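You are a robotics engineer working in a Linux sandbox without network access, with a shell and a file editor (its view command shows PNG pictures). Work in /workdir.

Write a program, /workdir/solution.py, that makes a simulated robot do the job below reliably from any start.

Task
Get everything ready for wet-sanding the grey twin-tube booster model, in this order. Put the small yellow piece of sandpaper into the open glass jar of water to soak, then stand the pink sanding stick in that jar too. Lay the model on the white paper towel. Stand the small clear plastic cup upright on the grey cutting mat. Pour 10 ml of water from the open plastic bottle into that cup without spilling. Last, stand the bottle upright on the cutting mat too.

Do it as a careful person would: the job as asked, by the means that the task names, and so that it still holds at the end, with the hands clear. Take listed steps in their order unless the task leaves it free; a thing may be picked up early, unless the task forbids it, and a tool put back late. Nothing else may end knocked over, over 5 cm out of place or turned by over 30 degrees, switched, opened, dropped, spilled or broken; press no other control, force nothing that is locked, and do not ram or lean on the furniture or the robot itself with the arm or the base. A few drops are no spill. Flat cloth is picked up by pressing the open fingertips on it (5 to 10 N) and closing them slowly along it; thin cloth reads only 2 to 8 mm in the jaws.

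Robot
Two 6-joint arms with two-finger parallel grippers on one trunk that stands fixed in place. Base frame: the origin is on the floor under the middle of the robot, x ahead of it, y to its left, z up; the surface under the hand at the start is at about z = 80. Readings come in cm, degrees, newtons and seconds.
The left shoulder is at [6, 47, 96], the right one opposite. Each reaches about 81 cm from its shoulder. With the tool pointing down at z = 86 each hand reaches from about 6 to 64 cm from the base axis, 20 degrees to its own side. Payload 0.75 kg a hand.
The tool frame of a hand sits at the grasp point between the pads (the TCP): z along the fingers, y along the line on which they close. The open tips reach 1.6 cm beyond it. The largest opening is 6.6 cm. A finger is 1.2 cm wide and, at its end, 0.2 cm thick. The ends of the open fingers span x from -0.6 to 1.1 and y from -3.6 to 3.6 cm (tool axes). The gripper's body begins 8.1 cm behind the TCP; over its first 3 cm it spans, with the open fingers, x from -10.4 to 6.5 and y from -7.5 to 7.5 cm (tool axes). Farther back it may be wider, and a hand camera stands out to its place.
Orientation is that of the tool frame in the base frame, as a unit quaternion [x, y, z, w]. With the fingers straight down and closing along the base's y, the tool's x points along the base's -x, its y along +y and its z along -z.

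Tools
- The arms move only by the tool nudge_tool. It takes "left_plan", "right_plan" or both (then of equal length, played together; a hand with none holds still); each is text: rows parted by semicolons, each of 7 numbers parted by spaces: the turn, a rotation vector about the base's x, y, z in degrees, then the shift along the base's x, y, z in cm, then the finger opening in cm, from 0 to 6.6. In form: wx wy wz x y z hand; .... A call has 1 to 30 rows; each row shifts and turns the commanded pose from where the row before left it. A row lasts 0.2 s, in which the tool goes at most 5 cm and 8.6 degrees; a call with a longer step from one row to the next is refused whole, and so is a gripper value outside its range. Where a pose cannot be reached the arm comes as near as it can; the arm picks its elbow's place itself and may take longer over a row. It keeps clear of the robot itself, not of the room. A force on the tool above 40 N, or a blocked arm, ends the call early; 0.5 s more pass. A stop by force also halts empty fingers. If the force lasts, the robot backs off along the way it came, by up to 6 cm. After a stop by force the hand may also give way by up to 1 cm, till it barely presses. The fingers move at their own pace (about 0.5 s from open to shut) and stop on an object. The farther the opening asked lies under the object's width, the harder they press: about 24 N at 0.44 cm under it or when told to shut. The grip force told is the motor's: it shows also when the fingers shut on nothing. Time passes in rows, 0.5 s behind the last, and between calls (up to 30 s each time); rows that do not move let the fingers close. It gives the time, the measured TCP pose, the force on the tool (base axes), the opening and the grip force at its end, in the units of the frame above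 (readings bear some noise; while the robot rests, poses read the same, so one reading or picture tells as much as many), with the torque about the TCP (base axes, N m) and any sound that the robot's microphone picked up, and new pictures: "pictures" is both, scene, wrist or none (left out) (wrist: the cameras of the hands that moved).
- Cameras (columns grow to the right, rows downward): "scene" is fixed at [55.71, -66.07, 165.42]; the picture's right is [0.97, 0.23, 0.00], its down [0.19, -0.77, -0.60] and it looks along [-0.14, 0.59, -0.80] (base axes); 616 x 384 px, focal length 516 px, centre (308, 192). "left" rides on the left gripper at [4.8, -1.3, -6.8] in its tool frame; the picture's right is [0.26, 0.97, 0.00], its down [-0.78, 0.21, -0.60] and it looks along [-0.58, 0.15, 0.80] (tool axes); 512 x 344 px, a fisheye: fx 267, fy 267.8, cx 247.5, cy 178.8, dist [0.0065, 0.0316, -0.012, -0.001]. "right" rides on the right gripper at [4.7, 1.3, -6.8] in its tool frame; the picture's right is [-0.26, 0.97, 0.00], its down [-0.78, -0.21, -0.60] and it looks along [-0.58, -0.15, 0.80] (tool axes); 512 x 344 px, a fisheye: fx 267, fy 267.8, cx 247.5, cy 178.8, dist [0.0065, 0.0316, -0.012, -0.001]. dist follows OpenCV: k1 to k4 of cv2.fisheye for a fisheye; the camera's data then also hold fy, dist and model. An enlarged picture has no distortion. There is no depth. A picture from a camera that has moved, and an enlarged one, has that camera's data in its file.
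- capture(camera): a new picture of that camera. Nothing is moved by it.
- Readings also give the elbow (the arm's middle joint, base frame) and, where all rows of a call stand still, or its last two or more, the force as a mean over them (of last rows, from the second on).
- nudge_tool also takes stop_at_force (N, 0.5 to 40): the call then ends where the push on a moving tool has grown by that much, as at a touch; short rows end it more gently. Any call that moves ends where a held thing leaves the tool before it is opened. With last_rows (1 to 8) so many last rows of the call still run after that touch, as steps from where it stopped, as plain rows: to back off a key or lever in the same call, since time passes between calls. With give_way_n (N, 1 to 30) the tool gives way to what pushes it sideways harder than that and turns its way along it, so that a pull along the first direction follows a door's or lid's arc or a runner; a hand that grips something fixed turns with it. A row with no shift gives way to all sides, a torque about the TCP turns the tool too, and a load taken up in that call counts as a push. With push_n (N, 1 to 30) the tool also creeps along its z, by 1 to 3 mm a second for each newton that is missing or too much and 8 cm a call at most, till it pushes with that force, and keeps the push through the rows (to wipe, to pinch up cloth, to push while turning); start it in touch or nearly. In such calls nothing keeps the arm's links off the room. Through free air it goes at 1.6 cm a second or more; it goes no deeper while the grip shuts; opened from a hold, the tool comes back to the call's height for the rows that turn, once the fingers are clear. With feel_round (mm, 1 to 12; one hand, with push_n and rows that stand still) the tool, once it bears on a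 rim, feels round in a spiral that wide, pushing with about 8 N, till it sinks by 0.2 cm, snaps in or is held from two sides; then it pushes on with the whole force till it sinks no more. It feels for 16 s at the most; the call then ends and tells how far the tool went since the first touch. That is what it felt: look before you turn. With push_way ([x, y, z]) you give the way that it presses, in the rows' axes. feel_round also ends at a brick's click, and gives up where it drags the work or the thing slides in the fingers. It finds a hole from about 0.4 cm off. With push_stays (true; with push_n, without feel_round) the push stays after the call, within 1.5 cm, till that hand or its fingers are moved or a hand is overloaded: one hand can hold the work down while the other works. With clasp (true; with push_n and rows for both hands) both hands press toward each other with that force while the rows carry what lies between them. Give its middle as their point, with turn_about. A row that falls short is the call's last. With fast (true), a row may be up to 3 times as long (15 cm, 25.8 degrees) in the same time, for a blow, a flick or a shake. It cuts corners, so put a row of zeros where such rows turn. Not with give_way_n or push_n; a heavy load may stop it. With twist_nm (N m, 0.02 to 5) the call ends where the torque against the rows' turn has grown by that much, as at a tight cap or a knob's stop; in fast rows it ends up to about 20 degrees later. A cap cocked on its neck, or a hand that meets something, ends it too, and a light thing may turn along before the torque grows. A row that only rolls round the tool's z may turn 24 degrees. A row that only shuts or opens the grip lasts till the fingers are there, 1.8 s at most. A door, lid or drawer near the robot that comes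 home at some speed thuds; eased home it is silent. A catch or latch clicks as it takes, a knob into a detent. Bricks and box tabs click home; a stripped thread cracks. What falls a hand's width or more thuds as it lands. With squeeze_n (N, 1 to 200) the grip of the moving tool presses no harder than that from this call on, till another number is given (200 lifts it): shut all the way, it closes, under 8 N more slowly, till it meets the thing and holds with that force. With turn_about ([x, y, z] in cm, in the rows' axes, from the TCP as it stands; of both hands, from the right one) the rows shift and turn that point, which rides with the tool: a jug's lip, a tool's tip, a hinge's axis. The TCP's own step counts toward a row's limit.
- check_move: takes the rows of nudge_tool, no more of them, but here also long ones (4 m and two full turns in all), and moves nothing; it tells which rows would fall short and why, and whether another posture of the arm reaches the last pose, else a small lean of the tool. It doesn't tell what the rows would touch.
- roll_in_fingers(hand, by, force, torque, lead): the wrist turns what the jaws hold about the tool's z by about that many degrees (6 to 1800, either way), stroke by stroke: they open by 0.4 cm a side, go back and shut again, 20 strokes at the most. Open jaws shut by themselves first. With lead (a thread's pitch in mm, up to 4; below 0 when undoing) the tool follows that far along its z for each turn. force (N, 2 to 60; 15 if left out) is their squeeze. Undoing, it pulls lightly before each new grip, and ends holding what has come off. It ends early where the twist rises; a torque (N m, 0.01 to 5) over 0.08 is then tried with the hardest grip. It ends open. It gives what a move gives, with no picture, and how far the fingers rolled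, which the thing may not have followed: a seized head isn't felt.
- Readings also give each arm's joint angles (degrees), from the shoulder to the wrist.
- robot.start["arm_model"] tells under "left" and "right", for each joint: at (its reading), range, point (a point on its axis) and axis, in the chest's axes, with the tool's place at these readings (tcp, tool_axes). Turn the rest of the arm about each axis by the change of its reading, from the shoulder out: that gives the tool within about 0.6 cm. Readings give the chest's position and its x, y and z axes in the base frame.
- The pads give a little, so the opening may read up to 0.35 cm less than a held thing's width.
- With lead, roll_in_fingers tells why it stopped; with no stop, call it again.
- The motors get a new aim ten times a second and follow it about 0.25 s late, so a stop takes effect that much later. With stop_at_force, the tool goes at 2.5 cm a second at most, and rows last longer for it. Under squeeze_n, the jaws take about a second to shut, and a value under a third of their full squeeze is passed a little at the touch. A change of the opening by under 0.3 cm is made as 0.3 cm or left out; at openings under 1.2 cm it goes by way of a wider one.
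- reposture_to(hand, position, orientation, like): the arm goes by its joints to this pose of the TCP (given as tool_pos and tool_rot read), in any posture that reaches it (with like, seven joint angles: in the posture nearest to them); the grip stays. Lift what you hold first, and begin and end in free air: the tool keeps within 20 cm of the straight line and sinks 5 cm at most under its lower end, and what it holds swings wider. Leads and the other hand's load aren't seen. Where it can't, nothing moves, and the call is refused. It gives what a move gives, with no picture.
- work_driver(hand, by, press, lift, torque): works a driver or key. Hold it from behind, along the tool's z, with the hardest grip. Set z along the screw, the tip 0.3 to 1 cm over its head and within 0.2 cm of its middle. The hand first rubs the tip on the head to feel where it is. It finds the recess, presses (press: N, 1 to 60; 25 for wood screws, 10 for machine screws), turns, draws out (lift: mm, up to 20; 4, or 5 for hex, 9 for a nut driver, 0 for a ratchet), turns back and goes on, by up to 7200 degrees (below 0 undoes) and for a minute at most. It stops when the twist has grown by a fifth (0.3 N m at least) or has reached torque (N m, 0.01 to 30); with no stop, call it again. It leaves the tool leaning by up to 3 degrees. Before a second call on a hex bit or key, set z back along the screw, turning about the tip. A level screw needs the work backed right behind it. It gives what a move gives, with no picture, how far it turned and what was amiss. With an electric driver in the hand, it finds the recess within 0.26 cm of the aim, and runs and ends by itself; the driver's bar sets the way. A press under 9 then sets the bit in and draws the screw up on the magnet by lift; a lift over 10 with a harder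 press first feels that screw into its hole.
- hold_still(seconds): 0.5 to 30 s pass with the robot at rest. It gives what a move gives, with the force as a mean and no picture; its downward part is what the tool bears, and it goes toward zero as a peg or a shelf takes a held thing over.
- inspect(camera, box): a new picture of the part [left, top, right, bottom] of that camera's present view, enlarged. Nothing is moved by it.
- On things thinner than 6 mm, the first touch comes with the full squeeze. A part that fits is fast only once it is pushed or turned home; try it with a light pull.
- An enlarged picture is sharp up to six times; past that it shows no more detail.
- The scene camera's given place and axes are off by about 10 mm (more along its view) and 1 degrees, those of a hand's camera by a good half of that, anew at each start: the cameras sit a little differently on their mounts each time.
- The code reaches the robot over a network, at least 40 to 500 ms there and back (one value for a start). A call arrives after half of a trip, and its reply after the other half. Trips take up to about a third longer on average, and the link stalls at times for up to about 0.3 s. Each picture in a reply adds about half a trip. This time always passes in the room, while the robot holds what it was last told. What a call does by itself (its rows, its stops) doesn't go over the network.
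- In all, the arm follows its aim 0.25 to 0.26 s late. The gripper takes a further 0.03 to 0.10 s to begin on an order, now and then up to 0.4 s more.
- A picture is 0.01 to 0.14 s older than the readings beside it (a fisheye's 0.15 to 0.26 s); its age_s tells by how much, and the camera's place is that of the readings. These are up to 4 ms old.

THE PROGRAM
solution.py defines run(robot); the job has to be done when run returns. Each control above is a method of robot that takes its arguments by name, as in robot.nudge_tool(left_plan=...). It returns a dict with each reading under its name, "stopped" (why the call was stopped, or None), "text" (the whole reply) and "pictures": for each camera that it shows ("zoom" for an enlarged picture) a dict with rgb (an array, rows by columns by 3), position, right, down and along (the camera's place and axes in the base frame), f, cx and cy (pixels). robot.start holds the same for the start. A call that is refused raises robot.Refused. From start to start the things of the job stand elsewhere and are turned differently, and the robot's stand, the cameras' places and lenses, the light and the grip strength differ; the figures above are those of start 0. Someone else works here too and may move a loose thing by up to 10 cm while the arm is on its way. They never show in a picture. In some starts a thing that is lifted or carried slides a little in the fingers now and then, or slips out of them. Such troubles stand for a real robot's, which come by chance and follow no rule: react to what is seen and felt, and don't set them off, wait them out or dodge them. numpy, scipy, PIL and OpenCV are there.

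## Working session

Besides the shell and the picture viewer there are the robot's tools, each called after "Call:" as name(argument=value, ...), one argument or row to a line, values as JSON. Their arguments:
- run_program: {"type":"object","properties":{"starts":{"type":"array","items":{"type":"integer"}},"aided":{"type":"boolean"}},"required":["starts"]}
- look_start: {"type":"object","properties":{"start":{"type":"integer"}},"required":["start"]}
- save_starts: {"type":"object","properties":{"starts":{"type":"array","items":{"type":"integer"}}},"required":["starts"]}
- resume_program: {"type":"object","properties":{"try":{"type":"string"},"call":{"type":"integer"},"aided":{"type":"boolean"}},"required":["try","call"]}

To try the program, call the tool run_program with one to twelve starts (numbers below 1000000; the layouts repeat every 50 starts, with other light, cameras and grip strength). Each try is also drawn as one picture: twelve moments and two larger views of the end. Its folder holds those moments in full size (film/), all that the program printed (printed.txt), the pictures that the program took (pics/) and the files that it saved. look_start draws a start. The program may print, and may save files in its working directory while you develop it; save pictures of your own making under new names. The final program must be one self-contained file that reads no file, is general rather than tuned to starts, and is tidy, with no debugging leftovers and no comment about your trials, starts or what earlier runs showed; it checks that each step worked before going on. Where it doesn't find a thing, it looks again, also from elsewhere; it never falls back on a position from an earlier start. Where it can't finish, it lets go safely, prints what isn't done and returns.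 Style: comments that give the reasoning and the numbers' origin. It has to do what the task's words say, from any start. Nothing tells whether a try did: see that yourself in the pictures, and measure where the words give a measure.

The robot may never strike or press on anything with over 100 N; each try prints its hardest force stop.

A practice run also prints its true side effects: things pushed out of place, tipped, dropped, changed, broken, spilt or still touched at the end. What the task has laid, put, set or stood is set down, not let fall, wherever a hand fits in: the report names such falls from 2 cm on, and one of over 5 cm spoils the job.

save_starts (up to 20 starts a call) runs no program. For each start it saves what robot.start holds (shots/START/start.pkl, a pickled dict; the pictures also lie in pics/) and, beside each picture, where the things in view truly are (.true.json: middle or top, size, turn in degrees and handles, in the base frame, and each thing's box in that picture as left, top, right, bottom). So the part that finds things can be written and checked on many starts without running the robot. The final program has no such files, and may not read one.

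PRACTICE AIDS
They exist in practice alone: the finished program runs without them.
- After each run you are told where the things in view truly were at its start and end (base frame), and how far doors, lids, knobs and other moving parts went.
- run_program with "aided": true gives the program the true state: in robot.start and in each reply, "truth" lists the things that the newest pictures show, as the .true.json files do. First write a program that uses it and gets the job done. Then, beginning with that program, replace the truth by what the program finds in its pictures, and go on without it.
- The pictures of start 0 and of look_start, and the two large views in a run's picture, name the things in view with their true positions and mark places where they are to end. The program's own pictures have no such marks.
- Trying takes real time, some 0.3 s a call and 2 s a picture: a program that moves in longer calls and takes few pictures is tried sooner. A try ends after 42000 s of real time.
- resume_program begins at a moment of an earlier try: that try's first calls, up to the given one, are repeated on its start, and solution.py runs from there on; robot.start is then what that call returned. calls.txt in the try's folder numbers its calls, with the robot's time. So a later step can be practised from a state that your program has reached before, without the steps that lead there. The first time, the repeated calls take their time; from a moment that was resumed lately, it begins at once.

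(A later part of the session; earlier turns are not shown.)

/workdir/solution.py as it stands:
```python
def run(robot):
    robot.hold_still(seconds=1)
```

```bash
cd /workdir; cp dev/old/solution_034.py solution.py; cat src/a_head.py; cat src/b_mat.py
```

```text
"""Get the bench ready for wet-sanding the booster model.

Units are cm, degrees and seconds, in the robot's base frame.
"""
import itertools
from dataclasses import dataclass, replace
from functools import partial

import cv2
import numpy as np
from scipy.ndimage import map_coordinates
from scipy.optimize import least_squares
from scipy.spatial import cKDTree
from scipy.spatial.transform import Rotation


def note(tag, **data):
    pass


TRIES = 4  # how often anything is tried before it is given up


class Trouble(Exception):
    """A step did not work out; the message says what was seen or felt."""


# ---------------------------------------------------------------- geometry

X, Y, UP = np.eye(3)
DOWNWARD = np.diag([-1.0, 1.0, -1.0])  # tool axes with the fingers straight down
TABLE = 80.0                           # given height of the bench
MAT_TOP = TABLE + 0.2


def turn(vector):
    """Rotation matrix (or stack of them) from a rotation vector in degrees."""
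    return Rotation.from_rotvec(np.asarray(vector, float), degrees=True).as_matrix()


def turn_vector(matrix):
    return Rotation.from_matrix(matrix).as_rotvec(degrees=True)


def spin(axis, angle):
    """Rotation about coordinate axis 0, 1 or 2; the angle may be an array."""
    a = np.radians(angle)
    i, j = (axis + 1) % 3, (axis + 2) % 3
    matrix = np.zeros(np.shape(a) + (3, 3))
    matrix[..., axis, axis] = 1
    matrix[..., i, i] = matrix[..., j, j] = np.cos(a)
    matrix[..., j, i] = np.sin(a)
    matrix[..., i, j] = -np.sin(a)
    return matrix


def heading(angle):
    """Level unit vector with that azimuth."""
    return spin(2, angle)[..., 0]


def azimuth(vector):
    return np.degrees(np.arctan2(vector[..., 1], vector[..., 0]))


def wrap(angle, period=360):
    return (angle + period / 2) % period - period / 2


def norm(vector):
    return np.linalg.norm(vector, axis=-1)


def unit(vector):
    return vector / (norm(vector)[..., None] + 1e-12)


def at_height(point, z):
    return np.array([point[0], point[1], z], float)


def leaning(toward, lean, roll=0.0):
    """Tool axes with the fingers leaning from the vertical toward an azimuth."""
    return spin(2, toward) @ spin(1, -np.asarray(lean, float)) @ DOWNWARD @ spin(2, roll)


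def circle(radius, z, count=48):
    return heading(np.arange(count) * 360 / count) * radius + UP * z


def combinations(*choices):
    """One array per choice, together running through all their combinations."""
    return np.array(list(itertools.product(*choices)), float).T


@dataclass
class Pose:
    """A frame, or a stack of frames: origin p and axes R (as columns)."""
    p: np.ndarray
    R: np.ndarray

    def __matmul__(self, other):
        return Pose(self.p + (self.R @ other.p[..., None])[..., 0], self.R @ other.R)

    def __getitem__(self, index):
        return Pose(self.p[index], self.R[index])

    def inverse(self):
        back = np.swapaxes(self.R, -1, -2)
        return Pose(-(back @ self.p[..., None])[..., 0], back)

    def place(self, points):
        """Points given in this frame, in the base frame."""
        return points @ np.swapaxes(self.R, -1, -2) + self.p[..., None, :]

    def shifted(self, shift):
        return Pose(self.p + shift, self.R)

    def backed(self, distance):
        """Drawn back along the fingers."""
        return Pose(self.p - self.R[..., 2] * distance, self.R)

    def toward(self, goal, step=1.0, angle_step=3.0):
        """Poses along the straight line to the goal, both ends included."""
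        angle = turn_vector(goal.R @ self.R.T)
        count = int(max(norm(goal.p - self.p) / step, norm(angle) / angle_step)) + 2
        share = np.linspace(0, 1, count)[:, None]
        return Pose(self.p + share * (goal.p - self.p), turn(share * angle) @ self.R)


def small_pose(six):
    """Pose from a rotation vector and a shift."""
    return Pose(np.array(six[3:6], float), turn(six[:3]))


def flat_pose(x, y, z, yaw=0.0):
    x, y, z, yaw = np.broadcast_arrays(x, y, z, yaw)
    return Pose(np.stack([x, y, z], -1).astype(float), spin(2, yaw))


# ---------------------------------------------------------------- pictures

@dataclass
class View:
    """A picture with its lens and the camera's pose (x right, y down, z along)."""
    rgb: np.ndarray
    pose: Pose
    focal: np.ndarray
    centre: np.ndarray
    fisheye: np.ndarray = None

    @classmethod
    def of(cls, picture):
        axes = np.stack([picture[k] for k in ("right", "down", "along")], 1)
        pose = Pose(np.array(picture["position"], float), Rotation.from_matrix(axes).as_matrix())
        focal = np.array([picture["f"], picture.get("fy", picture["f"])])
        return cls(picture["rgb"].astype(np.float32), pose, focal,
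                   np.array([picture["cx"], picture["cy"]]),
                   picture["dist"] if picture.get("model") == "fisheye" else None)

    @property
    def grey(self):
        return cv2.cvtColor(self.rgb, cv2.COLOR_RGB2GRAY)

    def pixel(self, points):
        return self.project((points - self.pose.p) @ self.pose.R)

    def project(self, local):
        across, depth = local[..., :2], local[..., 2:]
        if self.fisheye is None:
            return across / np.maximum(depth, 1e-3) * self.focal + self.centre
        radius = norm(across)[..., None] + 1e-9
        angle = np.minimum(np.arctan2(radius, depth), 1.6)
        bent = angle * np.polyval([*self.fisheye[::-1], 1], angle ** 2)
        return across / radius * bent * self.focal + self.centre

    def inside(self, pixels, border=3):
        size = np.array(self.rgb.shape[1::-1])
        return ((pixels >= border) & (pixels < size - 1 - border)).all(-1)

    def sample(self, image, points):
        """The image at a 2-d array of 3-d points; 0 outside the picture."""
        pixels = np.clip(self.pixel(points), -9, 9999).astype(np.float32)
        return cv2.remap(image, pixels[..., 0], pixels[..., 1], cv2.INTER_LINEAR)

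    def silhouette(self, points):
        """The pixels that a convex body with these points covers."""
        mask = np.zeros(self.rgb.shape[:2], np.uint8)
        if ((points - self.pose.p) @ self.pose.R[:, 2] > 1).all():
            cv2.fillConvexPoly(mask, cv2.convexHull(self.pixel(points).round().astype(np.int32)), 1)
        return mask > 0

    def without(self, things):
        """The picture with these things blanked out."""
        rgb = self.rgb.copy()
        for thing in things:
            rgb[self.silhouette(thing.points)] = np.nan
        return replace(self, rgb=rgb)


def plane_grid(half_x, half_y, cell):
    """Points of a level grid round the origin, indexed [x, y]."""
    xs, ys = (np.arange(-round(h / cell), round(h / cell) + 1) * cell for h in (half_x, half_y))
    return np.stack(np.meshgrid(xs, ys, [0.0], indexing="ij"), -1)[:, :, 0]


def blur(image, sigma):
    return cv2.GaussianBlur(image, (0, 0), sigma)


def peak(values):
    """Fractional index and height of each row's largest inner value."""
    j = values[:, 1:-1].argmax(1) + 1
    before, top, after = (values[np.arange(len(j)), j + k] for k in (-1, 0, 1))
    return j + np.clip((before - after) / np.minimum(2 * (before - 2 * top + after), -1e-6), -0.5, 0.5), top


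def crossings(view, points, normals, tangents):
    """For points on outlines: pixel, direction across the outline there, pixels per cm that way."""
    pixels = view.pixel(points)
    along = unit(view.pixel(points + 0.02 * tangents) - pixels)
    across = along[:, ::-1] * [1, -1]
    scale = ((view.pixel(points + 0.02 * normals) - pixels) * across).sum(1) / 0.02
    return pixels, across * np.where(scale < 0, -1, 1)[:, None], np.abs(scale)


def profiles(image, pixels, across, offsets, width=1.5):
    """The image across each outline point at these pixel offsets, averaged a little along it."""
    spots = pixels[:, None] + offsets[..., None] * across[:, None]
    along = (across[:, ::-1] * [1, -1])[:, None]
    return sum(map_coordinates(image, np.moveaxis(spots + k * along, -1, 0)[::-1], order=1, mode="nearest")
               for k in (-width, 0, width)) / 3


# ---------------------------------------------------------------- the mat as a ruler

INCH = 2.54
MAT_HALF = np.array([16.55, 24.2])  # the "18 x 12" mat with its margins, measured
FINGER_GREY = 45                    # the robot is darker than this, the mat is lighter


def mat_marks():
    """Points on the mat's print, their normals (toward the lighter side) and which are thin lines.

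    The print is an inch grid with concentric squares of 2, 4, 6 and 8 inches in the middle.
    """
    marks = []
    for normal in (X, -X, Y, -Y):
        along = np.cross(UP, normal)
        for half, sign in ((1, 1), (2, -1), (3, 1), (4, -1)):
            marks += [((normal * half + along * t) * INCH, normal * sign, 0)
                      for t in np.arange(0.25 - half, half, 0.5)]
        reach, length = abs(normal[:2] @ MAT_HALF), abs(along[:2] @ MAT_HALF) - 1.6
        marks += [(normal * reach + along * t, normal, 0) for t in np.arange(-length, length, 1.5)]
    for normal, along, lines, length in ((X, Y, 5, 8), (Y, X, 8, 5)):
        marks += [((normal * i + along * t) * INCH, normal, 1) for i in range(-lines, lines + 1)
                  for t in np.arange(0.25 - length, length, 0.5) if max(abs(i), abs(t)) > 4.1]
    points, normals, thin = map(np.array, zip(*marks))
    return points, normals, thin.astype(bool)


MAT_POINTS, MAT_NORMALS, MAT_THIN = mat_marks()


def mat_is_light(points):
    """Where the squares' print, or the bench round the mat, is light."""
    ring = np.abs(points[..., :2]).max(-1) / INCH
    return ((ring < 4) & (ring % 2 > 1)) | (np.abs(points[..., :2]) > MAT_HALF).any(-1)


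def match_mat(view, guess, reach, yaws):
    """The mat's rough pose in this view, by matching its light and dark areas."""
    cell = 0.5
    pattern = mat_is_light(plane_grid(18, 26, cell)).astype(np.float32)
    pattern -= blur(pattern, 6)
    grid, grey, found = plane_grid(18 + reach, 26 + reach, cell), view.grey, []
    for yaw in yaws:
        frame = guess @ flat_pose(0, 0, 0, yaw)
        top = view.sample(grey, grid @ frame.R.T + frame.p)
        seen = (top > FINGER_GREY + 10).astype(np.float32)
        top = (top - blur(top * seen, 6) / (blur(seen, 6) + 1e-3)) * seen
        score = cv2.matchTemplate(top, pattern, cv2.TM_CCORR)
        i, j = np.unravel_index(score.argmax(), score.shape)
        found.append((score.max(), frame @ flat_pose(i * cell - reach, j * cell - reach, 0)))
    return max(found, key=lambda item: item[0])[1]


@dataclass
class MatSight:
    """Marks of the mat found in one picture."""
    view: View          # posed in the mat's frame
    points: np.ndarray
    pixels: np.ndarray
    across: np.ndarray
    share: float        # of the marks with an edge nearby, how many fit

    def misfit(self, camera):
        """Pixel distances from the marks, were the camera at this pose in the mat's frame."""
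        return ((replace(self.view, pose=camera).pixel(self.points) - self.pixels) * self.across).sum(1)

    @property
    def good(self):
        return len(self.points) > 130 and self.share > 0.8


def sight_mat(view, mat, reaches=(1.5, 1.2, 1.0, 0.6, 0.4, 0.25, 0.2)):
    """Fit the camera's pose to the print, searching less and less far (cm) round each mark."""
    view, grey = replace(view, pose=mat.inverse() @ view.pose), view.grey
    for reach in reaches:
        pixels, across, scale = crossings(view, MAT_POINTS, MAT_NORMALS, np.cross(MAT_NORMALS, UP))
        # The grid lines repeat each inch, so they only count once the search is shorter than half that.
        used = view.inside(pixels) & (~MAT_THIN | ((reach < 1.1) & (scale > 3)))
        span = np.maximum(reach * scale[used], 2.5)[:, None]
        offsets = np.linspace(-1, 1, 41) * span
        far_in, near_in, on, near_out, far_out = (
            profiles(grey, pixels[used], across[used], offsets + k) for k in (-2.2, -1.2, 0, 1.2, 2.2))
        line = (2 * on - far_in - far_out) * (np.abs(far_in - far_out) < 25)
        step = (near_out - near_in) * (np.minimum(near_in, far_in) > FINGER_GREY - 10)
        index, height = peak(np.where(MAT_THIN[used, None], line, step))
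        found = pixels[used] + across[used] * (index[:, None] / 20 - 1) * span
        clear = height > 12
        sight = MatSight(view, MAT_POINTS[used][clear], found[clear], across[used][clear], 0.0)
        if clear.sum() < 30:
            return sight
        fit = least_squares(lambda x: sight.misfit(view.pose @ small_pose(x)), np.zeros(6), loss="cauchy",
                            f_scale=max(0.4, 0.15 * np.median(span)), max_nfev=15)
        view = replace(view, pose=view.pose @ small_pose(fit.x))
    fits = np.abs(fit.fun) < 0.7
    return MatSight(view, sight.points[fits], sight.pixels[fits], sight.across[fits], fits.mean())


def seek_mat(view, mat):
    """As sight_mat, for a camera whose pose may be off by several centimetres and degrees."""
    level = unit(np.cross(mat.p - view.pose.p, UP))
    for nod in (0, -3, 3, -6, 6):
        nodded = replace(view, pose=Pose(view.pose.p, turn(nod * level) @ view.pose.R))
        sight = sight_mat(nodded, match_mat(nodded, mat, 10, range(-9, 10, 3)))
        if sight.good:
            break
    return sight


def find_mat(views):
    """The mat's pose, from whichever picture shows it best."""
    found = []
    for view in views:
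        # Searched: any turn, within 30 cm of the middle of the arms' reach ahead.
        rough = match_mat(view, flat_pose(55, 0, MAT_TOP), 30, np.arange(-90, 90, 5))
        sight = sight_mat(view, rough)
        if sight.good:
            found.append((len(sight.points), rough))
    if not found:
        raise Trouble("the cutting mat is not to be seen")
    return max(found, key=lambda item: item[0])[1]
```

```bash
cd /workdir; cat src/c_arm.py; cat src/d_sight.py
```

```text
# ---------------------------------------------------------------- one arm

JOINTS = [0, 1, 3, 4, 5, 6]  # the third of the seven read joints is fixed
WIDE_OPEN = 6.6
TIP = 1.6  # the fingertips' reach beyond the TCP
# A finger's cross-sections, measured on pictures of the hand: tool z, the inner and the outer face
# from the pad's plane, least and greatest x.
FINGER = np.array([[-6, 0.5, 2.8, -3.2, 3.0], [-4, 0.5, 2.5, -2.2, 2.4], [-2, 0.1, 1.7, -1.4, 1.7],
                   [0, 0.0, 0.9, -0.5, 1.2], [TIP, 0.0, 0.2, 0.0, 0.8]])
# The boxes behind the fingers, likewise: the rail, the block on its side, the camera, the wrist.
HAND_BOXES = [[(-3.3, 3), (-7.5, 7.5), (-10.8, -7)], [(-11.2, -4), (-2.4, 2.4), (-13.7, -9.5)],
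              [(4, 6.5), (-2.6, 2.6), (-9.3, -7)], [(-2.6, 2.6), (-2.6, 2.6), (-22, -11)]]
FOREARM_RADIUS = 3.5


def box_points(ranges, spacing=2.0):
    return combinations(*(np.linspace(a, b, int((b - a) / spacing) + 2) for a, b in ranges)).T


def finger_points(opening):
    heights = np.linspace(-6, TIP, 9)
    sections = np.array([np.interp(heights, FINGER[:, 0], column) for column in FINGER.T]).T
    return np.array([(x, side * (opening / 2 + y), z) for z, inner, outer, low, high in sections
                     for side in (-1, 1) for y in (inner, outer) for x in (low, (low + high) / 2, high)])


HAND_POINTS = np.vstack([box_points(box) for box in HAND_BOXES])


class Arm:
    """Kinematics, calibration and motion of one arm.

    Joint angles here are the true ones (reading plus calibrated offset), with the left arm's mirrored
    signs undone: waist, shoulder, elbow, forearm roll, wrist bend, tool roll.
    """

    def __init__(self, robot, side):
        self.robot, self.side = robot, side
        model = robot.start["arm_model"][side]
        self.outward = 1 if side == "left" else -1
        self.signs = np.array([-self.outward, 1, 1, -self.outward, 1, -self.outward])
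        shoulder, elbow, wrist = np.array(model["point"])[[1, 3, 5]]
        self.shoulder = shoulder + np.round(robot.start["chest position"], 1)
        self.lengths = norm(np.diff([shoulder, elbow, wrist, model["tcp"]], axis=0))
        self.crook = np.degrees(np.arccos(unit(elbow - shoulder)[2])) - model["at"][1]
        self.limits = np.array(model["range"])[JOINTS]
        self.offsets = np.zeros(6)  # true joint angles less their readings
        self.mount = np.zeros(6)    # the hand camera's true pose in its given one
        self.extra_lead = np.zeros((2, 6))  # learnt on the way, see leads()
        self.opening = WIDE_OPEN
        self.held = None            # the thing in the fingers, posed in the tool frame
        self.read(robot.start)
        self.aim = self.q - self.offsets
        self.lens = View.of(robot.start["pictures"][side])
        self.camera = self.read_pose.inverse() @ self.lens.pose  # in the tool frame
        self.unhidden = np.ones(self.lens.rgb.shape[:2], np.uint8)  # the pixels that open fingers leave free
        fingers = finger_points(WIDE_OPEN)
        for finger in (fingers[fingers[:, 1] < 0], fingers[fingers[:, 1] > 0]):
            pixels = self.lens.pixel(self.read_pose.place(finger)).round().astype(np.int32)
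            cv2.fillConvexPoly(self.unhidden, cv2.convexHull(pixels), 0)

    # -- kinematics

    def links(self, q):
        """Elbow, wrist and tool pose for joint angles (or a stack of them)."""
        waist = spin(2, q[..., 0])
        upper, fore = waist @ spin(1, q[..., 1] + self.crook), waist @ spin(1, q[..., 1] + q[..., 2])
        axes = fore @ spin(2, q[..., 3]) @ spin(1, q[..., 4]) @ spin(2, q[..., 5])
        elbow = self.shoulder + self.lengths[0] * upper[..., 2]
        wrist = elbow + self.lengths[1] * fore[..., 2]
        return elbow, wrist, Pose(wrist + self.lengths[2] * axes[..., 2], axes)

    def tool(self, q):
        return self.links(q)[2]

    def solve(self, pose):
        """Joint angles for a tool pose (or a stack), elbow up and wrist bend positive; NaN out of reach."""
        upper, fore, hand = self.lengths
        wrist = pose.p - hand * pose.R[..., 2] - self.shoulder
        cosine = (norm(wrist) ** 2 - upper ** 2 - fore ** 2) / (2 * upper * fore)
        bend = np.arccos(np.where(np.abs(cosine) <= 1, cosine, np.nan))
        rise = (np.arctan2(norm(wrist[..., :2]), wrist[..., 2])
                - np.arctan2(fore * np.sin(bend), upper + fore * np.cos(bend)))
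        waist, pitch, shoulder = azimuth(wrist), np.degrees(rise + bend), np.degrees(rise) - self.crook
        rest = np.swapaxes(spin(2, waist) @ spin(1, pitch), -1, -2) @ pose.R
        return np.stack([waist, shoulder, pitch - shoulder, azimuth(rest[..., 2]),
                         np.degrees(np.arccos(np.clip(rest[..., 2, 2], -1, 1))),
                         np.degrees(np.arctan2(rest[..., 2, 1], -rest[..., 2, 0]))], -1)

    def ease(self, q):
        """Degrees to the nearest joint limit, stretched elbow or straight wrist; below 0 is no use.

        Near the last two, small tool moves need big joint moves and friction reads as a large force.
        A limit does no harm till it is met, so the way to it counts half, less 5 degrees for leads and trims.
        """
        read = q - self.offsets
        room = (np.minimum(read - self.limits[:, 0], self.limits[:, 1] - read).min(-1) - 5) / 2
        return np.nan_to_num(np.minimum(room, np.minimum(q[..., 2] - self.crook - 26, q[..., 4] - 11)), nan=-99)

    def body(self, q):
        """Points on the hand behind the fingers and on the forearm's underside and flanks."""
        elbow, wrist, tool = self.links(q)
        spine = elbow[..., None, :] + np.linspace(0.2, 1, 9)[:, None] * (wrist - elbow)[..., None, :]
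        aside = unit(np.cross(wrist - elbow, UP))[..., None, :]
        return np.concatenate([tool.place(HAND_POINTS)]
                              + [spine + FOREARM_RADIUS * way for way in (aside, -aside, -UP)], -2)

    def outline(self, q):
        """Points on hand, fingers, forearm and load, for one posture or a stack."""
        tool = self.tool(q)
        parts = [self.body(q), tool.place(finger_points(WIDE_OPEN))]
        return np.concatenate(parts + ([tool.place(self.held.points)] if self.held else []), -2)

    def sees(self, poses, points):
        """For each tool pose, the share of the points that its camera would show."""
        pixels = self.lens.project((poses @ self.camera).inverse().place(points))
        return cv2.remap(self.unhidden, pixels.astype(np.float32), None, cv2.INTER_NEAREST).mean(1)

    # -- readings

    def read(self, reply):
        self.read_q = np.array(reply[self.side + "_joint angles"])[JOINTS] * self.signs
        self.read_pose = Pose(np.array(reply[self.side + "_tool_pos"]),
                              Rotation.from_quat(reply[self.side + "_tool_rot"]).as_matrix())
        self.width = reply[self.side + "_gripper_width"]

    def correction(self, read_q, offsets):
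        """The rigid move from where the hand is read to where it truly is."""
        return self.tool(read_q + offsets) @ self.tool(read_q).inverse()

    @property
    def pose(self):
        return self.correction(self.read_q, self.offsets) @ self.read_pose

    @property
    def hold(self):
        """The tool's pose in the frame of the thing that it holds."""
        return self.held.pose.inverse()

    @property
    def load(self):
        """The held thing, posed in the base frame."""
        return self.held.at(self.pose @ self.held.pose)

    @property
    def q(self):
        """True joint angles. They are read to 0.1 degrees only; the finer tool position trims them."""
        trim = np.linalg.lstsq(self.jacobian(self.read_q)[:3], self.read_pose.p - self.tool(self.read_q).p,
                               rcond=None)[0]
        return self.read_q + self.offsets + trim

    def jacobian(self, q):
        """Tool shift (cm) and turn (degrees) for one degree of each joint."""
        here, there = self.tool(q), self.tool(q + 0.01 * np.eye(6))
        return np.hstack([there.p - here.p, turn_vector(there.R @ here.R.T)]).T / 0.01

    def true_view(self, view, read_q=None):
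        """A picture of the hand camera, posed as the calibration says."""
        correction = self.correction(self.read_q if read_q is None else read_q, self.offsets)
        return replace(view, pose=correction @ view.pose @ small_pose(self.mount))

    # -- motion

    def send(self, aims, **options):
        """Play these joint aims, one a row, as the tool steps that nudge_tool takes."""
        poses = self.tool(np.vstack([self.aim, aims]))
        rows = []
        for k in range(len(aims)):
            step = np.r_[turn_vector(poses.R[k + 1] @ poses.R[k].T), poses.p[k + 1] - poses.p[k]]
            parts = int(max(norm(step[:3]) / 8.4, norm(step[3:]) / 4.9)) + 1  # a row's limits
            rows += [" ".join(f"{v:.4f}" for v in (*step / parts, self.opening))] * parts
        calls = -(-len(rows) // 30)
        for chunk in np.array_split(rows, calls):
            reply = self.robot.nudge_tool(**{self.side + "_plan": "; ".join(chunk)}, **options)
            self.read(reply)
            if reply["stopped"]:
                self.aim = self.q - self.offsets
                raise Trouble(f"the {self.side} arm was stopped: {reply['stopped']}")
        self.aim = aims[-1]
        return reply

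    def leads(self, q):
        """How far the aim must lead each joint to move it down (first row) or up its scale.

        Measured over many moves. Friction grows with the load, so lifting the shoulder takes a lead in
        proportion to the hand's reach, while in lowering it friction and weight cancel.
        """
        _, wrist, tool = self.links(q)
        reach = norm(((wrist + tool.p) / 2 - self.shoulder)[:2])
        return self.extra_lead + [[-0.2, -0.053 * reach, -1.05, -0.25, -0.3, -0.25],
                                  [0.2, 0.0, 0.25, 0.25, 0.25, 0.25]]

    def follow(self, path, pace=1.0, free=True, **options):
        """Move along a path of joint angles, leading each joint by its dead band.

        At pace 1 a row goes 3 cm or 6 degrees. In free air the miss at the end corrects the leads, but by
        no more than friction varies: a hand that was held up would wind them up without end.
        """
        start, each = self.q, np.arange(6)
        path = np.vstack([start, path[1:]])
        shifts = norm(np.diff(self.tool(path).p, axis=0))
        clock = np.r_[0, np.cumsum(np.maximum(shifts / 3, np.abs(np.diff(path, axis=0)).max(1) / 6) + 1e-6)]
        # Set off and arrive gently, so that water does not slop and nothing overshoots.
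        share = np.linspace(0, 1, int(1.4 * clock[-1] / pace) + 2)
        share -= 0.1 * np.sin(2 * np.pi * share)
        wanted = np.stack([np.interp(share * clock[-1], clock, joint) for joint in path.T], 1)
        lead, stuck, aims = self.aim - (start - self.offsets), start, []
        moved, rising = np.zeros(6, bool), np.zeros(6, int)
        for q in wanted[1:]:
            moves = np.abs(q - stuck) > 0.05
            moved, rising = moved | moves, np.where(moves, q > stuck, rising)
            stuck = np.where(moves, q, stuck)
            aims.append(q - self.offsets + np.where(moved, self.leads(q)[rising, each], lead))
        reply = self.send(np.array(aims), **options)
        if free:
            self.extra_lead[rising, each] += 0.5 * np.clip(wanted[-1] - self.q, -1.0, 1.0) * moved
            self.extra_lead = np.clip(self.extra_lead, -0.7, 0.7)
        return reply

    def line(self, goal, pace=1.0, **options):
        """Move the tool straight to a pose."""
        path = self.solve(self.pose.toward(goal))
        if np.isnan(path).any() or np.abs(np.diff(path, axis=0)).max() > 25:
            raise Trouble(f"the {self.side} arm cannot go straight on from here")
        return self.follow(path, pace, **options)

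    def settle(self, goal, within=0.1, tries=6):
        """Trim the tool onto a pose that it is already near; the miss that remains is returned."""
        for _ in range(tries):
            if norm(goal.p - self.pose.p) < within and norm(turn_vector(goal.R @ self.pose.R.T)) < 12 * within:
                break
            self.line(goal)
        return norm(goal.p - self.pose.p)

    def grip(self, opening, rows=3, **options):
        self.opening = opening
        self.send(np.tile(self.aim, (rows, 1)), **options)
        return self.width

    def reposture(self, q):
        """Go to a posture by the joints. That also makes the commanded pose known exactly."""
        aim = q - self.offsets
        goal = self.tool(aim)
        like = np.zeros(7)
        like[JOINTS] = aim * self.signs
        try:
            self.read(self.robot.reposture_to(hand=self.side, position=goal.p.tolist(), like=like.tolist(),
                                              orientation=Rotation.from_matrix(goal.R).as_quat().tolist()))
        except self.robot.Refused as refusal:
            raise Trouble(f"the {self.side} arm cannot change its posture: {refusal}") from refusal
        self.aim = aim

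    def rest(self, **options):
        """Let the arm come to rest, as a picture lags the readings."""
        return self.send(self.aim[None], **options)

    def picture(self):
        return View.of(self.rest(pictures="wrist")["pictures"][self.side])


# ---------------------------------------------------------------- outlines in pictures

# Mixes of log red, green and blue. Their change across an edge depends neither on the light's colour nor
# on its strength.
LIGHT = np.array([1, 1, 1]) / 3
TINT = np.array([-1, 0.5, 0.5])  # water is blue-green, most of all at its edge
YELLOW = np.array([1, 0, -1])
PINK = np.array([1, -2, 1])


def channel(view, colour, sigma):
    return blur(np.log(view.rgb + 8) @ colour.astype(np.float32), max(sigma, 0.6))


def soften(change):
    return change / np.sqrt(1 + change * change)


def without_blue(view):
    """The picture with all that is deep blue blanked out, as the bottle's ring and cap would pass for water."""
    blue = channel(view, -YELLOW, 0)
    return replace(view, rgb=np.where((blue > np.nanmedian(blue) + 0.6)[..., None], np.nan, view.rgb))


@dataclass
class Edge:
    """Points on an outline, their outward normals, and the colour change that counts as clear there.

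    A "step" has more of the colour inside than outside, a "faint" one just that much more, a "line" of some
    width more than on both sides, and "any" is a step of either sign. Two weights are for the light bench and
    for the dark mat behind it. With a thickness, the face toward the camera is meant. An edge of a round thing
    is given as it looks from the thing's x.
    """
    points: np.ndarray
    normals: np.ndarray
    colour: np.ndarray
    style: str = "step"
    weight: tuple = 1.0
    width: float = 0.0
    thickness: float = 0.0
    round: bool = False

    def agreement(self, view, poses, gap):
        """From -1 to 1 for each pose: how well the picture shows this edge, sampled that far (cm) to either side."""
        local = view.pose.inverse() @ poses
        if self.round:
            local = local @ flat_pose(0, 0, 0, azimuth(local.inverse().p))
        sight = local[len(poses.p) // 2].inverse().p - self.points
        points = self.points + np.outer(np.sign(sight[:, 2]), UP) * self.thickness / 2
        across, along = self.normals, np.cross(self.normals, UP)
        if self.style in ("line", "any"):  # these look the same from the side as from above
            across = unit(np.cross(along, sight))
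        across, along = (gap + self.width / 2) * across, 2 * gap * along
        more = {"line": [0 * across], "any": [along - across, along + across]}
        stencil = [-across, across] + more.get(self.style, [])
        image = channel(view, self.colour, 0.6 * gap * view.focal[0] / np.median(norm(local.place(points[:1]))))
        answers = []
        for some in np.array_split(np.arange(len(poses.p)), 1 + len(poses.p) // 4000):
            pixels = np.clip(view.project(local[some].place(np.vstack(points + np.array(stencil)))), -9, 9999)
            values = cv2.remap(image, pixels.astype(np.float32), None, cv2.INTER_LINEAR, borderValue=np.nan)
            answers.append(np.nan_to_num(self.answer(*np.split(values, len(stencil), 1))).mean(1))
        return np.concatenate(answers)

    def answer(self, inner, outer, *more):
        step = inner - outer
        if self.style == "faint":
            return step * np.exp((1 - step * step) / 2)
        if self.style == "line":
            return (soften(more[0] - inner) + soften(more[0] - outer)) / 2
        if self.style == "any":  # a true edge changes across and not along; texture does both
            return soften(np.abs(step + more[0] - more[1]) / 2 - np.abs(inner + outer - more[0] - more[1]) / 2)
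        return soften(step)


def ring_edge(radius, z, *args, angles=range(0, 360, 12), **options):
    outward = heading(np.array(angles))
    return Edge(radius * outward + np.multiply.outer(z, UP), outward, *args, round=True, **options)


def side_edges(x, y, z, count, *args, **options):
    """The two edges at y and -y, each reaching from -x to x."""
    along, side = combinations(np.linspace(-x, x, count), (-1, 1))
    return Edge(np.c_[along, side * y, np.full(len(side), z)], np.outer(side, Y), *args, **options)


def end_edges(*args, **options):
    edge = side_edges(*args, **options)
    return replace(edge, points=edge.points[:, [1, 0, 2]], normals=edge.normals[:, [1, 0, 2]])


def box_outline(length, width, z, *args, **options):
    return [side_edges(0.45 * length, width / 2, z, 10, *args, **options),
            end_edges(0.3 * width, length / 2, z, 4, *args, weight=0.6, **options)]


def water_outline(radius, z, **options):
    return [ring_edge(radius, z, TINT / 0.03, **options), ring_edge(radius, z, -LIGHT / 0.08, weight=0.6, **options)]


def evidence(views, outline, poses, gap):
    """How well the views show the outline at each pose. One view gives about 0 by chance and 1 at best.

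    They add up as squares, so one clear view counts for more than several vague ones. Of the views from one
    place only the best counts.
    """
    scores, middles = {}, poses.place(outline[0].points.mean(0)[None])[:, 0]
    weights = np.array([np.broadcast_to(edge.weight, 2) for edge in outline])
    for view in views:
        best = scores.setdefault(tuple(view.pose.p.round(1)), np.zeros(len(middles)))
        shown = view.inside(view.pixel(middles), -40)
        if shown.any():
            parts = [edge.agreement(view, poses[shown], gap) for edge in outline]
            best[shown] = np.maximum(best[shown], ((weights / weights.sum(0)).T @ parts).max(0))
    return np.sqrt(sum((score ** 2 for score in scores.values()), np.zeros(len(middles))))


def fit_outline(views, outline, place, tried, steps, gaps, peaks=1):
    """The numbers for which place(*numbers) fits the outline best, and the evidence there.

    From the best few of the tried numbers it climbs on ever finer grids. The steps are the changes of each
    number that move the outline by about a centimetre.
    """
    tried, steps, found = np.atleast_2d(np.array(tried, float)), np.array(steps, float), []
    pattern = combinations(*[(-2, -1, 0, 1, 2) if step else (0,) for step in steps]).T
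    worth = evidence(views, outline, place(*tried.T), gaps[0])
    for _ in range(peaks):
        best = tried[worth.argmax()]
        worth[(np.abs(tried - best) <= 2 * steps).all(1)] = -1
        for gap in gaps:
            for _ in range(3):
                near = best + pattern * steps * 0.6 * gap
                scores = evidence(views, outline, place(*near.T), gap)
                k = (scores - 1e-4 * norm(pattern)).argmax()
                best = near[k]
                if np.abs(pattern[k]).max() < 2:
                    break
        found.append((best, scores[k]))
    return max(found, key=lambda item: item[1])
```

```bash
cd /workdir; cat src/e_things.py; cat src/f_bench.py
```

```text
# ---------------------------------------------------------------- the things

@dataclass
class Thing:
    """A box, or a round thing with that profile (heights, radii). Its frame is at the middle of its foot."""
    name: str
    size: tuple
    profile: tuple = None
    outline: list = None
    sure: float = 0.45  # the evidence for its outline from which on it counts as seen
    pose: Pose = None

    def at(self, pose):
        return replace(self, pose=pose)

    @property
    def height(self):
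        return self.size[2]

    @property
    def middle(self):
        return self.pose.p + self.pose.R[:, 2] * self.height / 2

    def sight(self, view):
        """The direction in which a camera sees its outline."""
        return unit(self.pose.place(self.outline[0].points).mean(0) - view.pose.p)

    @property
    def turning(self):
        """The turn that moves its outline by about a centimetre; 0 if it is round."""
        return 0 if self.profile else np.degrees(2.4 / self.size[0])

    def distance(self, points):
        half = np.array(self.size) / 2
        local = np.abs((points - self.middle) @ self.pose.R)
        beyond = (np.stack([norm(local[..., :2]), local[..., 2]], -1) - half[1:]) if self.profile else local - half
        return norm(np.maximum(beyond, 0)) + np.minimum(beyond.max(-1), 0)

    @property
    def points(self):
        """Points all over it, in the frame that its pose is given in."""
        length, width, height = self.size
        if self.profile:
            heights = np.linspace(0, height, int(height / 2) + 2)
            local = np.vstack([np.zeros(3)] + [circle(np.interp(z, *self.profile), z, 10) for z in heights])
        else:
            local = box_points([(-length / 2, length / 2), (-width / 2, width / 2), (0, height)])
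        return self.pose.place(local)

    def strayed(self, other):
        """How far its farthest point lies from where the other sighting has it."""
        return norm(self.points - other.points).max()


# All sizes were measured on the things themselves. The colour changes that count as clear are about a third
# of those that they show against the bench.
JAR_FLOOR = 0.45    # thickness
JAR_WATER = 3.9
TUBE_RADIUS = 1.5
TUBE_OFFSET = 2.22  # from the model's middle line to either tube's axis
TUBE_HEIGHT = 1.6   # of the axes; one end rests on its wider skirt
RING = np.array([0, 0, 15.2])  # middle of the blue ring that the cap left on the bottle's neck
LIP = np.array([1.3, 0, 16.3])  # where water leaves a bottle that is tilted toward its x
LABEL_TOP = 9.8
CUP_INSIDE = ((0, 3.8), (1.44, 2.15))  # heights and inner radii


def cup_outline(level):
    """Of the water in the cup the far edge shows best. The wall shows as a dark line, inside the rim at the sides
    and under it in front. Against the mat the rim itself is a light line.
    """
    front = np.arange(-120, 121, 10)
    return water_outline(np.interp(level, *CUP_INSIDE), level, angles=range(80, 281, 10)) + [
        ring_edge(2.12, np.interp(np.abs(front), (25, 80), (3.15, 3.77)), -LIGHT / 0.12, "line", (1.6, 0.5), 0.2,
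                  angles=front),
        ring_edge(2.32, 3.8, LIGHT / 0.12, "line", (0, 2.2), 0.12)]


PAPER = Thing("sandpaper", (4.8, 3.3, 0.5), None, box_outline(4.8, 3.3, 0.15, YELLOW / 0.35), 0.55)
FOLDED_PAPER = Thing(PAPER.name, (4.8, 2.4, 1.0), None, box_outline(4.8, 1.9, 0.4, YELLOW / 0.35), 0.4)
STICK = Thing("sanding stick", (14.0, 1.9, 0.8), None, box_outline(14.0, 1.9, 0.4, PINK / 0.1, thickness=0.8), 0.5)
# The towel is always a tenth lighter than the bench and a hundredth greener; most other edges are far stronger.
TOWEL = Thing("paper towel", (28.0, 15.5, 0.3), None, box_outline(28.0, 15.5, 0.1, LIGHT / 0.09, "faint")
              + box_outline(28.0, 15.5, 0.1, -PINK / 0.02, "faint"), 0.45)
# Seen somewhat from the side, as it always is, a tube looks a little wider than it is. The gap is in shadow.
# On the towel the tubes hardly differ in lightness from their own shadow, but they are bluer.
MODEL = Thing("model", (22.2, 7.5, 3.3), None, [
    side_edges(9.5, TUBE_OFFSET + 1.04 * TUBE_RADIUS, TUBE_HEIGHT, 10, LIGHT / 0.12, "any", (0.4, 1)),
    side_edges(9.5, TUBE_OFFSET + 1.04 * TUBE_RADIUS, TUBE_HEIGHT, 10, -YELLOW / 0.02, weight=(1, 0.3)),
    side_edges(9.5, TUBE_OFFSET - 1.04 * TUBE_RADIUS, TUBE_HEIGHT, 10, -LIGHT / 0.25, weight=(0.7, 1.5)),
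    side_edges(9.5, TUBE_OFFSET - 1.04 * TUBE_RADIUS, TUBE_HEIGHT, 10, YELLOW / 0.02, weight=(0.7, 0.3)),
    end_edges(TUBE_OFFSET, 11.1, TUBE_HEIGHT + 1.4, 2, LIGHT / 0.2, "any", (0.3, 0.6)),
    end_edges(TUBE_OFFSET, 11.1, TUBE_HEIGHT + 1.4, 2, -YELLOW / 0.02, weight=(0.4, 0.1))], 0.48)
JAR = Thing("jar", (6.0, 6.0, 7.4), ((0, 6.1, 6.6, 7.4), (3.0, 3.0, 2.75, 2.75)),
            water_outline(2.8, JAR_WATER) + [ring_edge(2.62, 7.35, TINT / 0.015, "line", 0.6, 0.3)], 0.5)
CUP = Thing("cup", (4.6, 4.6, 3.8), ((0, 3.8), (1.6, 2.3)), cup_outline(1.27), 0.45)  # it has some water in it already
BOTTLE = Thing("bottle", (6.2, 6.2, 16.3), ((0, 10.5, 14.5, 16.3), (3.1, 3.1, 1.4, 1.4)),
               [ring_edge(1.5, RING[2], -YELLOW / 0.25, "line", width=0.4)], 0.5)
ARM_BASE = Thing("arm base", (20.0, 20.0, 20.0), ((0, 20), (10, 10)))
STAND = Thing("robot's stand", (60.0, 120.0, 3.4), pose=flat_pose(-10.7, 0, TABLE))  # it is higher than the bench


def paper_in_water(view, jar):
    """The points in the jar at which a picture from above shows sandpaper, and whether it has sunk.

    Dry it is about 1.0 yellower than the bench, under the blue-green water only 0.45. Its gritty side is 0.9
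    darker than the bench, the water 0.3.
    """
    grid = jar.pose.p + 1.5 * UP + plane_grid(2.6, 2.6, 0.2)
    yellow, light = channel(view, YELLOW, 1.5), channel(view, LIGHT, 1.5)
    yellow = view.sample(yellow - np.median(yellow), grid)
    dark = view.sample(np.percentile(light, 80) - light, grid) * (view.sample(view.grey, grid) > FINGER_GREY)
    paper = ((yellow > 0.27) | (dark > 0.75)) & (jar.distance(grid) < -0.4)
    return grid[paper], (paper & (yellow > 0.68)).sum() < 0.3 * paper.sum()


def cup_content(view, cup):
    """The cup's level and its millilitres, from the far half of the water's edge, and how clear that is (0 to 1)."""
    levels = np.arange(0.6, 3.5, 0.02)
    outward = heading(azimuth(cup.pose.p - view.pose.p) + np.arange(-70, 71, 4))
    edge = cup.pose.p + np.interp(levels, *CUP_INSIDE)[:, None, None] * outward + levels[:, None, None] * UP
    tint = channel(without_blue(view), TINT / 0.03, 0.05 * view.focal[0] / norm(cup.middle - view.pose.p))
    steps = view.sample(tint, edge - 0.09 * outward) - view.sample(tint, edge + 0.09 * outward)
    score = (np.nan_to_num(soften(steps)) * view.inside(view.pixel(edge), 12)).mean(1)
    # The score's top is flat and grainy, so its middle is taken.
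    weight = np.maximum(score - 0.7 * score.max(), 1e-9) * (np.abs(levels - levels[score.argmax()]) < 0.35)
    level = weight @ levels / weight.sum()
    bottom, top = np.interp([0, level], *CUP_INSIDE)
    return level, np.pi * level * (bottom ** 2 + bottom * top + top ** 2) / 3, score.max()


# ---------------------------------------------------------------- robot and bench together

# Looks at the mat that between them tell all joint offsets apart (picked for the least variance):
# waist turn from the mat's direction, reach, the fingers' azimuth from the arm's, their lean, roll.
CALIBRATION_LOOKS = [(-12, 48, 40, 20, 100), (12, 58, 40, 40, 100), (12, 58, 0, 40, 60),
                     (12, 38, -40, 40, -100), (0, 58, -40, 40, -150), (-12, 58, 40, 40, -20)]
BENCH, SCENE = "bench", "scene"
CLUTTER = 1.4       # the small tools that lie about are no higher than this
IMPOSSIBLE = -8     # worths below this mark what cannot be done
HIGH = TABLE + 25  # at this tool height the whole hand clears the 16 cm bottle, even uncalibrated


def best_option(comfort, cost):
    """Index and worth of the best option."""
    worth = np.where(comfort > 0, comfort - cost, IMPOSSIBLE - 1)
    return worth.argmax(), worth.max()


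def clearance(bodies, obstacle):
    """For each body in a stack (all as points), its distance from the obstacle; infinite beyond 6 cm."""
    return cKDTree(obstacle.reshape(-1, 3)).query(bodies, distance_upper_bound=6)[0].min(1)


class Bench:
    def __init__(self, robot):
        self.robot = robot
        self.left, self.right = self.arms = Arm(robot, "left"), Arm(robot, "right")
        self.scene = View.of(robot.start["pictures"]["scene"])
        self.things = {}  # by name, where each was last seen or set down
        self.mat = find_mat([View.of(picture) for picture in robot.start["pictures"].values()])

    def other(self, arm):
        return self.right if arm is self.left else self.left

    def parked(self, arm):
        """A posture high up at the arm's own side, out of everything's way."""
        return arm.solve(Pose(np.array([18, 33 * arm.outward, HIGH + 11]), leaning(-56 * arm.outward, 30)))

    # -- calibration

    def calibrate(self):
        """Find the joint offsets, the cameras' true poses and the mat's, from pictures of the mat."""
        for arm in self.arms:
            arm.reposture(arm.solve(self.raised(arm, arm.pose, HIGH + 3)))
            arm.follow([arm.q, self.parked(arm)], pace=1.3)
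        looks = []
        for arm in self.arms:
            inward, to_mat = -arm.outward, azimuth(self.mat.p - arm.shoulder)
            for waist, reach, aside, lean, roll in CALIBRATION_LOOKS:
                toward = to_mat + inward * waist
                pose = Pose(at_height(arm.shoulder, HIGH) + reach * heading(toward),
                            leaning(toward + inward * aside, lean, inward * roll))
                arm.follow([arm.q, arm.solve(pose)], pace=1.3)
                view = arm.picture()
                looks.append([arm, arm.read_q, view, seek_mat(view, self.mat)])
            arm.follow([arm.q, self.parked(arm)], pace=1.3)
        # What the first fit tells helps to make out the mat in the pictures that were left.
        for _ in range(2):
            self.fit_arms([look for look in looks if look[3].good])
            for look in looks:
                if not look[3].good:
                    look[3] = seek_mat(look[0].true_view(look[2], look[1]), self.mat)
        error = self.fit_arms([look for look in looks if look[3].good])
        counts = [sum(look[0] is arm and look[3].good for look in looks) for arm in self.arms]
        print(f"calibrated on {counts[0]} + {counts[1]} pictures, to {error:.2f} px")
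        if min(counts) < 4 or error > 1.5:
            raise Trouble("the pictures of the mat were not good enough to calibrate the arms")
        self.fit_scene_camera()

    def fit_arms(self, looks):
        start = np.r_[self.mat.p[:2], MAT_TOP, azimuth(self.mat.R[:, 0])]
        # Spreads as given: a few degrees a joint, half a degree and half a cm at a camera's mount.
        spread = np.r_[[2.5] * 6, [0.55] * 6, [2.5] * 6, [0.55] * 6, 5, 5, 0.1, 5]

        def misfit(x):
            from_base, parts = flat_pose(*start + x[24:]).inverse(), [x / spread]
            for arm, read_q, view, sight in looks:
                own = x[:12] if arm is self.left else x[12:24]
                parts.append(sight.misfit(from_base @ arm.correction(read_q, own[:6]) @ view.pose
                                          @ small_pose(own[6:])) / 2)
            return np.concatenate(parts)

        fit = least_squares(misfit, np.zeros(28))
        self.left.offsets, self.left.mount, self.right.offsets, self.right.mount = fit.x[:24].reshape(4, 6)
        self.mat = flat_pose(*start + fit.x[24:])
        return 2 * np.sqrt(np.sum(fit.fun[28:] ** 2) / max(len(fit.fun) - 28, 1))

    def fit_scene_camera(self):
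        """Its given pose is 1 cm and 1 degree off. If it does not see the mat well, it is done without."""
        picture = self.robot.capture(camera="scene")["pictures"]["scene"]
        rough = seek_mat(View.of(picture), self.mat)
        if not rough.good:
            self.scene = None
            return
        self.scene = replace(self.scene, pose=self.mat @ rough.view.pose)
        sights = [sight_mat(half, self.mat, (0.3, 0.15)) for side in (-1, 1)
                  for half in self.close_ups(self.mat.p + side * 11 * self.mat.R[:, 1], 15, [SCENE])]
        fit = least_squares(lambda x: np.concatenate([s.misfit(rough.view.pose @ small_pose(x))
                                                      for s in sights + [rough]]), np.zeros(6))
        self.scene = replace(self.scene, pose=self.mat @ rough.view.pose @ small_pose(fit.x))

    # -- pictures

    def close_ups(self, point, radius, cameras):
        """Enlarged pictures of a ball round a point, from those of these cameras that have it in view."""
        views = []
        for camera in cameras:
            whole = self.scene if camera is SCENE else replace(camera.lens, pose=camera.pose @ camera.camera)
            if whole is None or not whole.inside(whole.pixel(point), -15):
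                continue
            sight = unit(point - whole.pose.p)
            across = unit(np.cross(whole.pose.R.T[:2], sight))
            pixels, size = whole.pixel(point + radius * np.vstack([across, -across])), whole.rgb.shape[1::-1]
            low, high = np.clip(pixels.min(0), 0, size), np.clip(pixels.max(0), 0, size)
            if (high - low).min() >= 16:
                reply = self.robot.inspect(camera="scene" if camera is SCENE else camera.side,
                                           box=[int(v) for v in (*low, *high)])
                view = View.of(reply["pictures"]["zoom"])
                views.append(replace(view, pose=whole.pose) if camera is SCENE else camera.true_view(view))
        return views

    def viewpoint(self, arm, points, slant, preference=None, sweep=()):
        """A posture from which the arm's camera sees these points from above, aimed at the first; or None.

        The line of sight is to lie about that far from the vertical. preference(bearing) gives the cost of each
        azimuth of the camera from there. Arm and line of sight keep clear of the other arm, also in the postures
        of its sweep.
        """
        way, lean, roll, ahead, distance = combinations(range(0, 360, 15), range(0, 81, 10), range(0, 360, 20),
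                                                        (18, 32, 46), (22, 27, 33))
        axes = leaning(way, lean, roll)
        sight = (axes @ spin(1, -ahead))[..., 2]  # the camera looks toward the tool's -x
        poses = Pose(points[0] - distance[:, None] * sight - axes @ arm.camera.p, axes)
        reached = arm.ease(arm.solve(poses)) > 3
        poses, sight, distance = poses[reached], sight[reached], distance[reached]
        if not reached.any():
            return None
        postures = arm.solve(poses)
        askew = np.abs(np.degrees(np.arccos(-sight[:, 2])) - slant) / 25
        cost = (askew + askew ** 4 + (distance - 22) / 40 + 3 * (1 - arm.sees(poses, points))
                + np.abs(postures - arm.q).max(1) / 400 + (preference(azimuth(-sight)) if preference else 0))
        some = np.argsort(cost)[:1500]
        comfort = self.comfort(arm, [(poses[some], WIDE_OPEN, None, ())])
        other, free = self.other(arm), comfort > 0
        others, tried = np.array([other.q, *sweep]), some[free]
        lines = points[0] - (distance[:, None] * sight)[tried, None] * np.linspace(0.2, 1, 12)[:, None]
        gaps = np.minimum(clearance(arm.outline(postures[tried]), other.outline(others)) - 2.5,
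                          clearance(lines, other.body(others)) - 1.5)
        comfort[free] = np.minimum(comfort[free], gaps / 3)
        k, worth = best_option(comfort, cost[some])
        return postures[some[k]] if worth > IMPOSSIBLE else None

    # -- keeping clear

    def room(self, arm, q, opening, load=None, handled=()):
        """Least distance from the arm and its load (points in the tool frame) to the bench and all on it.

        Fingers and load may touch what is named as handled.
        """
        tool = arm.tool(q)
        front, back = tool.place(finger_points(opening)), arm.body(q)
        if load is not None:
            front = np.concatenate([front, tool.place(load)], -2)
        both = np.concatenate([front, back], -2)
        gaps = [(back if BENCH in handled else both)[..., 2].min(-1) - TABLE - CLUTTER + 1]
        gaps += [thing.distance(back if name in handled else both).min(-1) for name, thing in self.things.items()]
        gaps += [part.distance(both).min(-1) for part in (STAND, ARM_BASE.at(flat_pose(*arm.shoulder[:2], TABLE)))]
        return np.min(gaps, 0)

    def comfort(self, arm, stages):
        """For stacks of tool poses that are to follow each other: 1 where all have room and reach to spare,
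        0 or less where one touches or cannot be reached. A stage is (poses, opening, load, handled).
        """
        postures = [arm.solve(stage[0]) for stage in stages]
        score = np.min([arm.ease(q) for q in postures], 0) / 10
        score[(np.abs(np.diff(postures, axis=0)) > 70).any((0, 2))] = -1  # a joint would have to go right round
        for q, (_, opening, load, handled) in zip(postures, stages):
            for some in np.array_split(np.flatnonzero(score > 0), 1 + len(score) // 500):
                room = self.room(arm, q[some], opening, load, handled)
                score[some] = np.minimum(score[some], (room - 0.2) / 1.8)
        return np.minimum(score, 1)

    def raised(self, arm, pose, height):
        """The pose lifted to a height, and drawn toward the shoulder as far as the reach asks."""
        if height <= pose.p[2]:
            return pose
        inward = unit(at_height(arm.shoulder - pose.p, 0))
        for draw in range(0, 30, 2):
            lifted = Pose(at_height(pose.p, height) + draw * inward, pose.R)
            if arm.ease(arm.solve(lifted)) > min(2, arm.ease(arm.solve(pose)) - 1):
                break
        return lifted

    def route(self, arm, start, goal, lowest, upright=False):
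        """The lowest way up, across and down (as joint angles) that keeps a margin to everything."""
        ends = [arm.tool(start), arm.tool(goal)]
        best, other = (-np.inf, None), self.other(arm).outline(self.other(arm).q)
        for height in np.arange(max(lowest, min(end.p[2] for end in ends)), HIGH + 20, 3):
            up, over = (self.raised(arm, end, height) for end in ends)
            rise, descent = arm.solve(ends[0].toward(up, 1.5)), arm.solve(over.toward(ends[1], 1.5))
            across = arm.solve(up.toward(over, 1.5)) if upright else np.linspace(rise[-1], descent[0], 30)
            path = np.vstack([rise, across, descent])
            ease = arm.ease(path)
            if ease.min() < min(0, ease[0], ease[-1]) - 3 or np.abs(np.diff(path, axis=0)).max() > 20:
                continue
            # The arm cuts corners by a centimetre or two; near the ends it goes slowly and needs less.
            room = np.minimum(self.room(arm, path, arm.opening, arm.held and arm.held.points),
                              clearance(arm.outline(path), other) - 1.5)
            gone = np.r_[0, np.cumsum(norm(np.diff(arm.tool(path).p, axis=0)))]
            margin = np.minimum(np.minimum(room[0] + 0.12 * gone, room[-1] + 0.12 * (gone[-1] - gone)) - 0.4, 2.5)
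            spare = (room - margin).min()
            if spare >= 0:
                return path
            best = max(best, (spare, path) if room.min() > 0.3 else best, key=lambda item: item[0])
        return best[1]

    def travel(self, arm, goal, lowest=HIGH - 3, upright=False, pace=1.2):
        path = self.route(arm, arm.q, arm.solve(goal) if isinstance(goal, Pose) else goal, lowest, upright)
        if path is None:
            raise Trouble(f"the {arm.side} arm has no free way")
        arm.follow(path, pace)

    def park(self, arm):
        if np.abs(arm.q - self.parked(arm)).max() > 5:
            self.travel(arm, self.parked(arm), pace=1.4)
            arm.extra_lead /= 2  # it was learnt in another posture

    def park_both(self):
        for arm in self.arms:
            self.park(arm)
```

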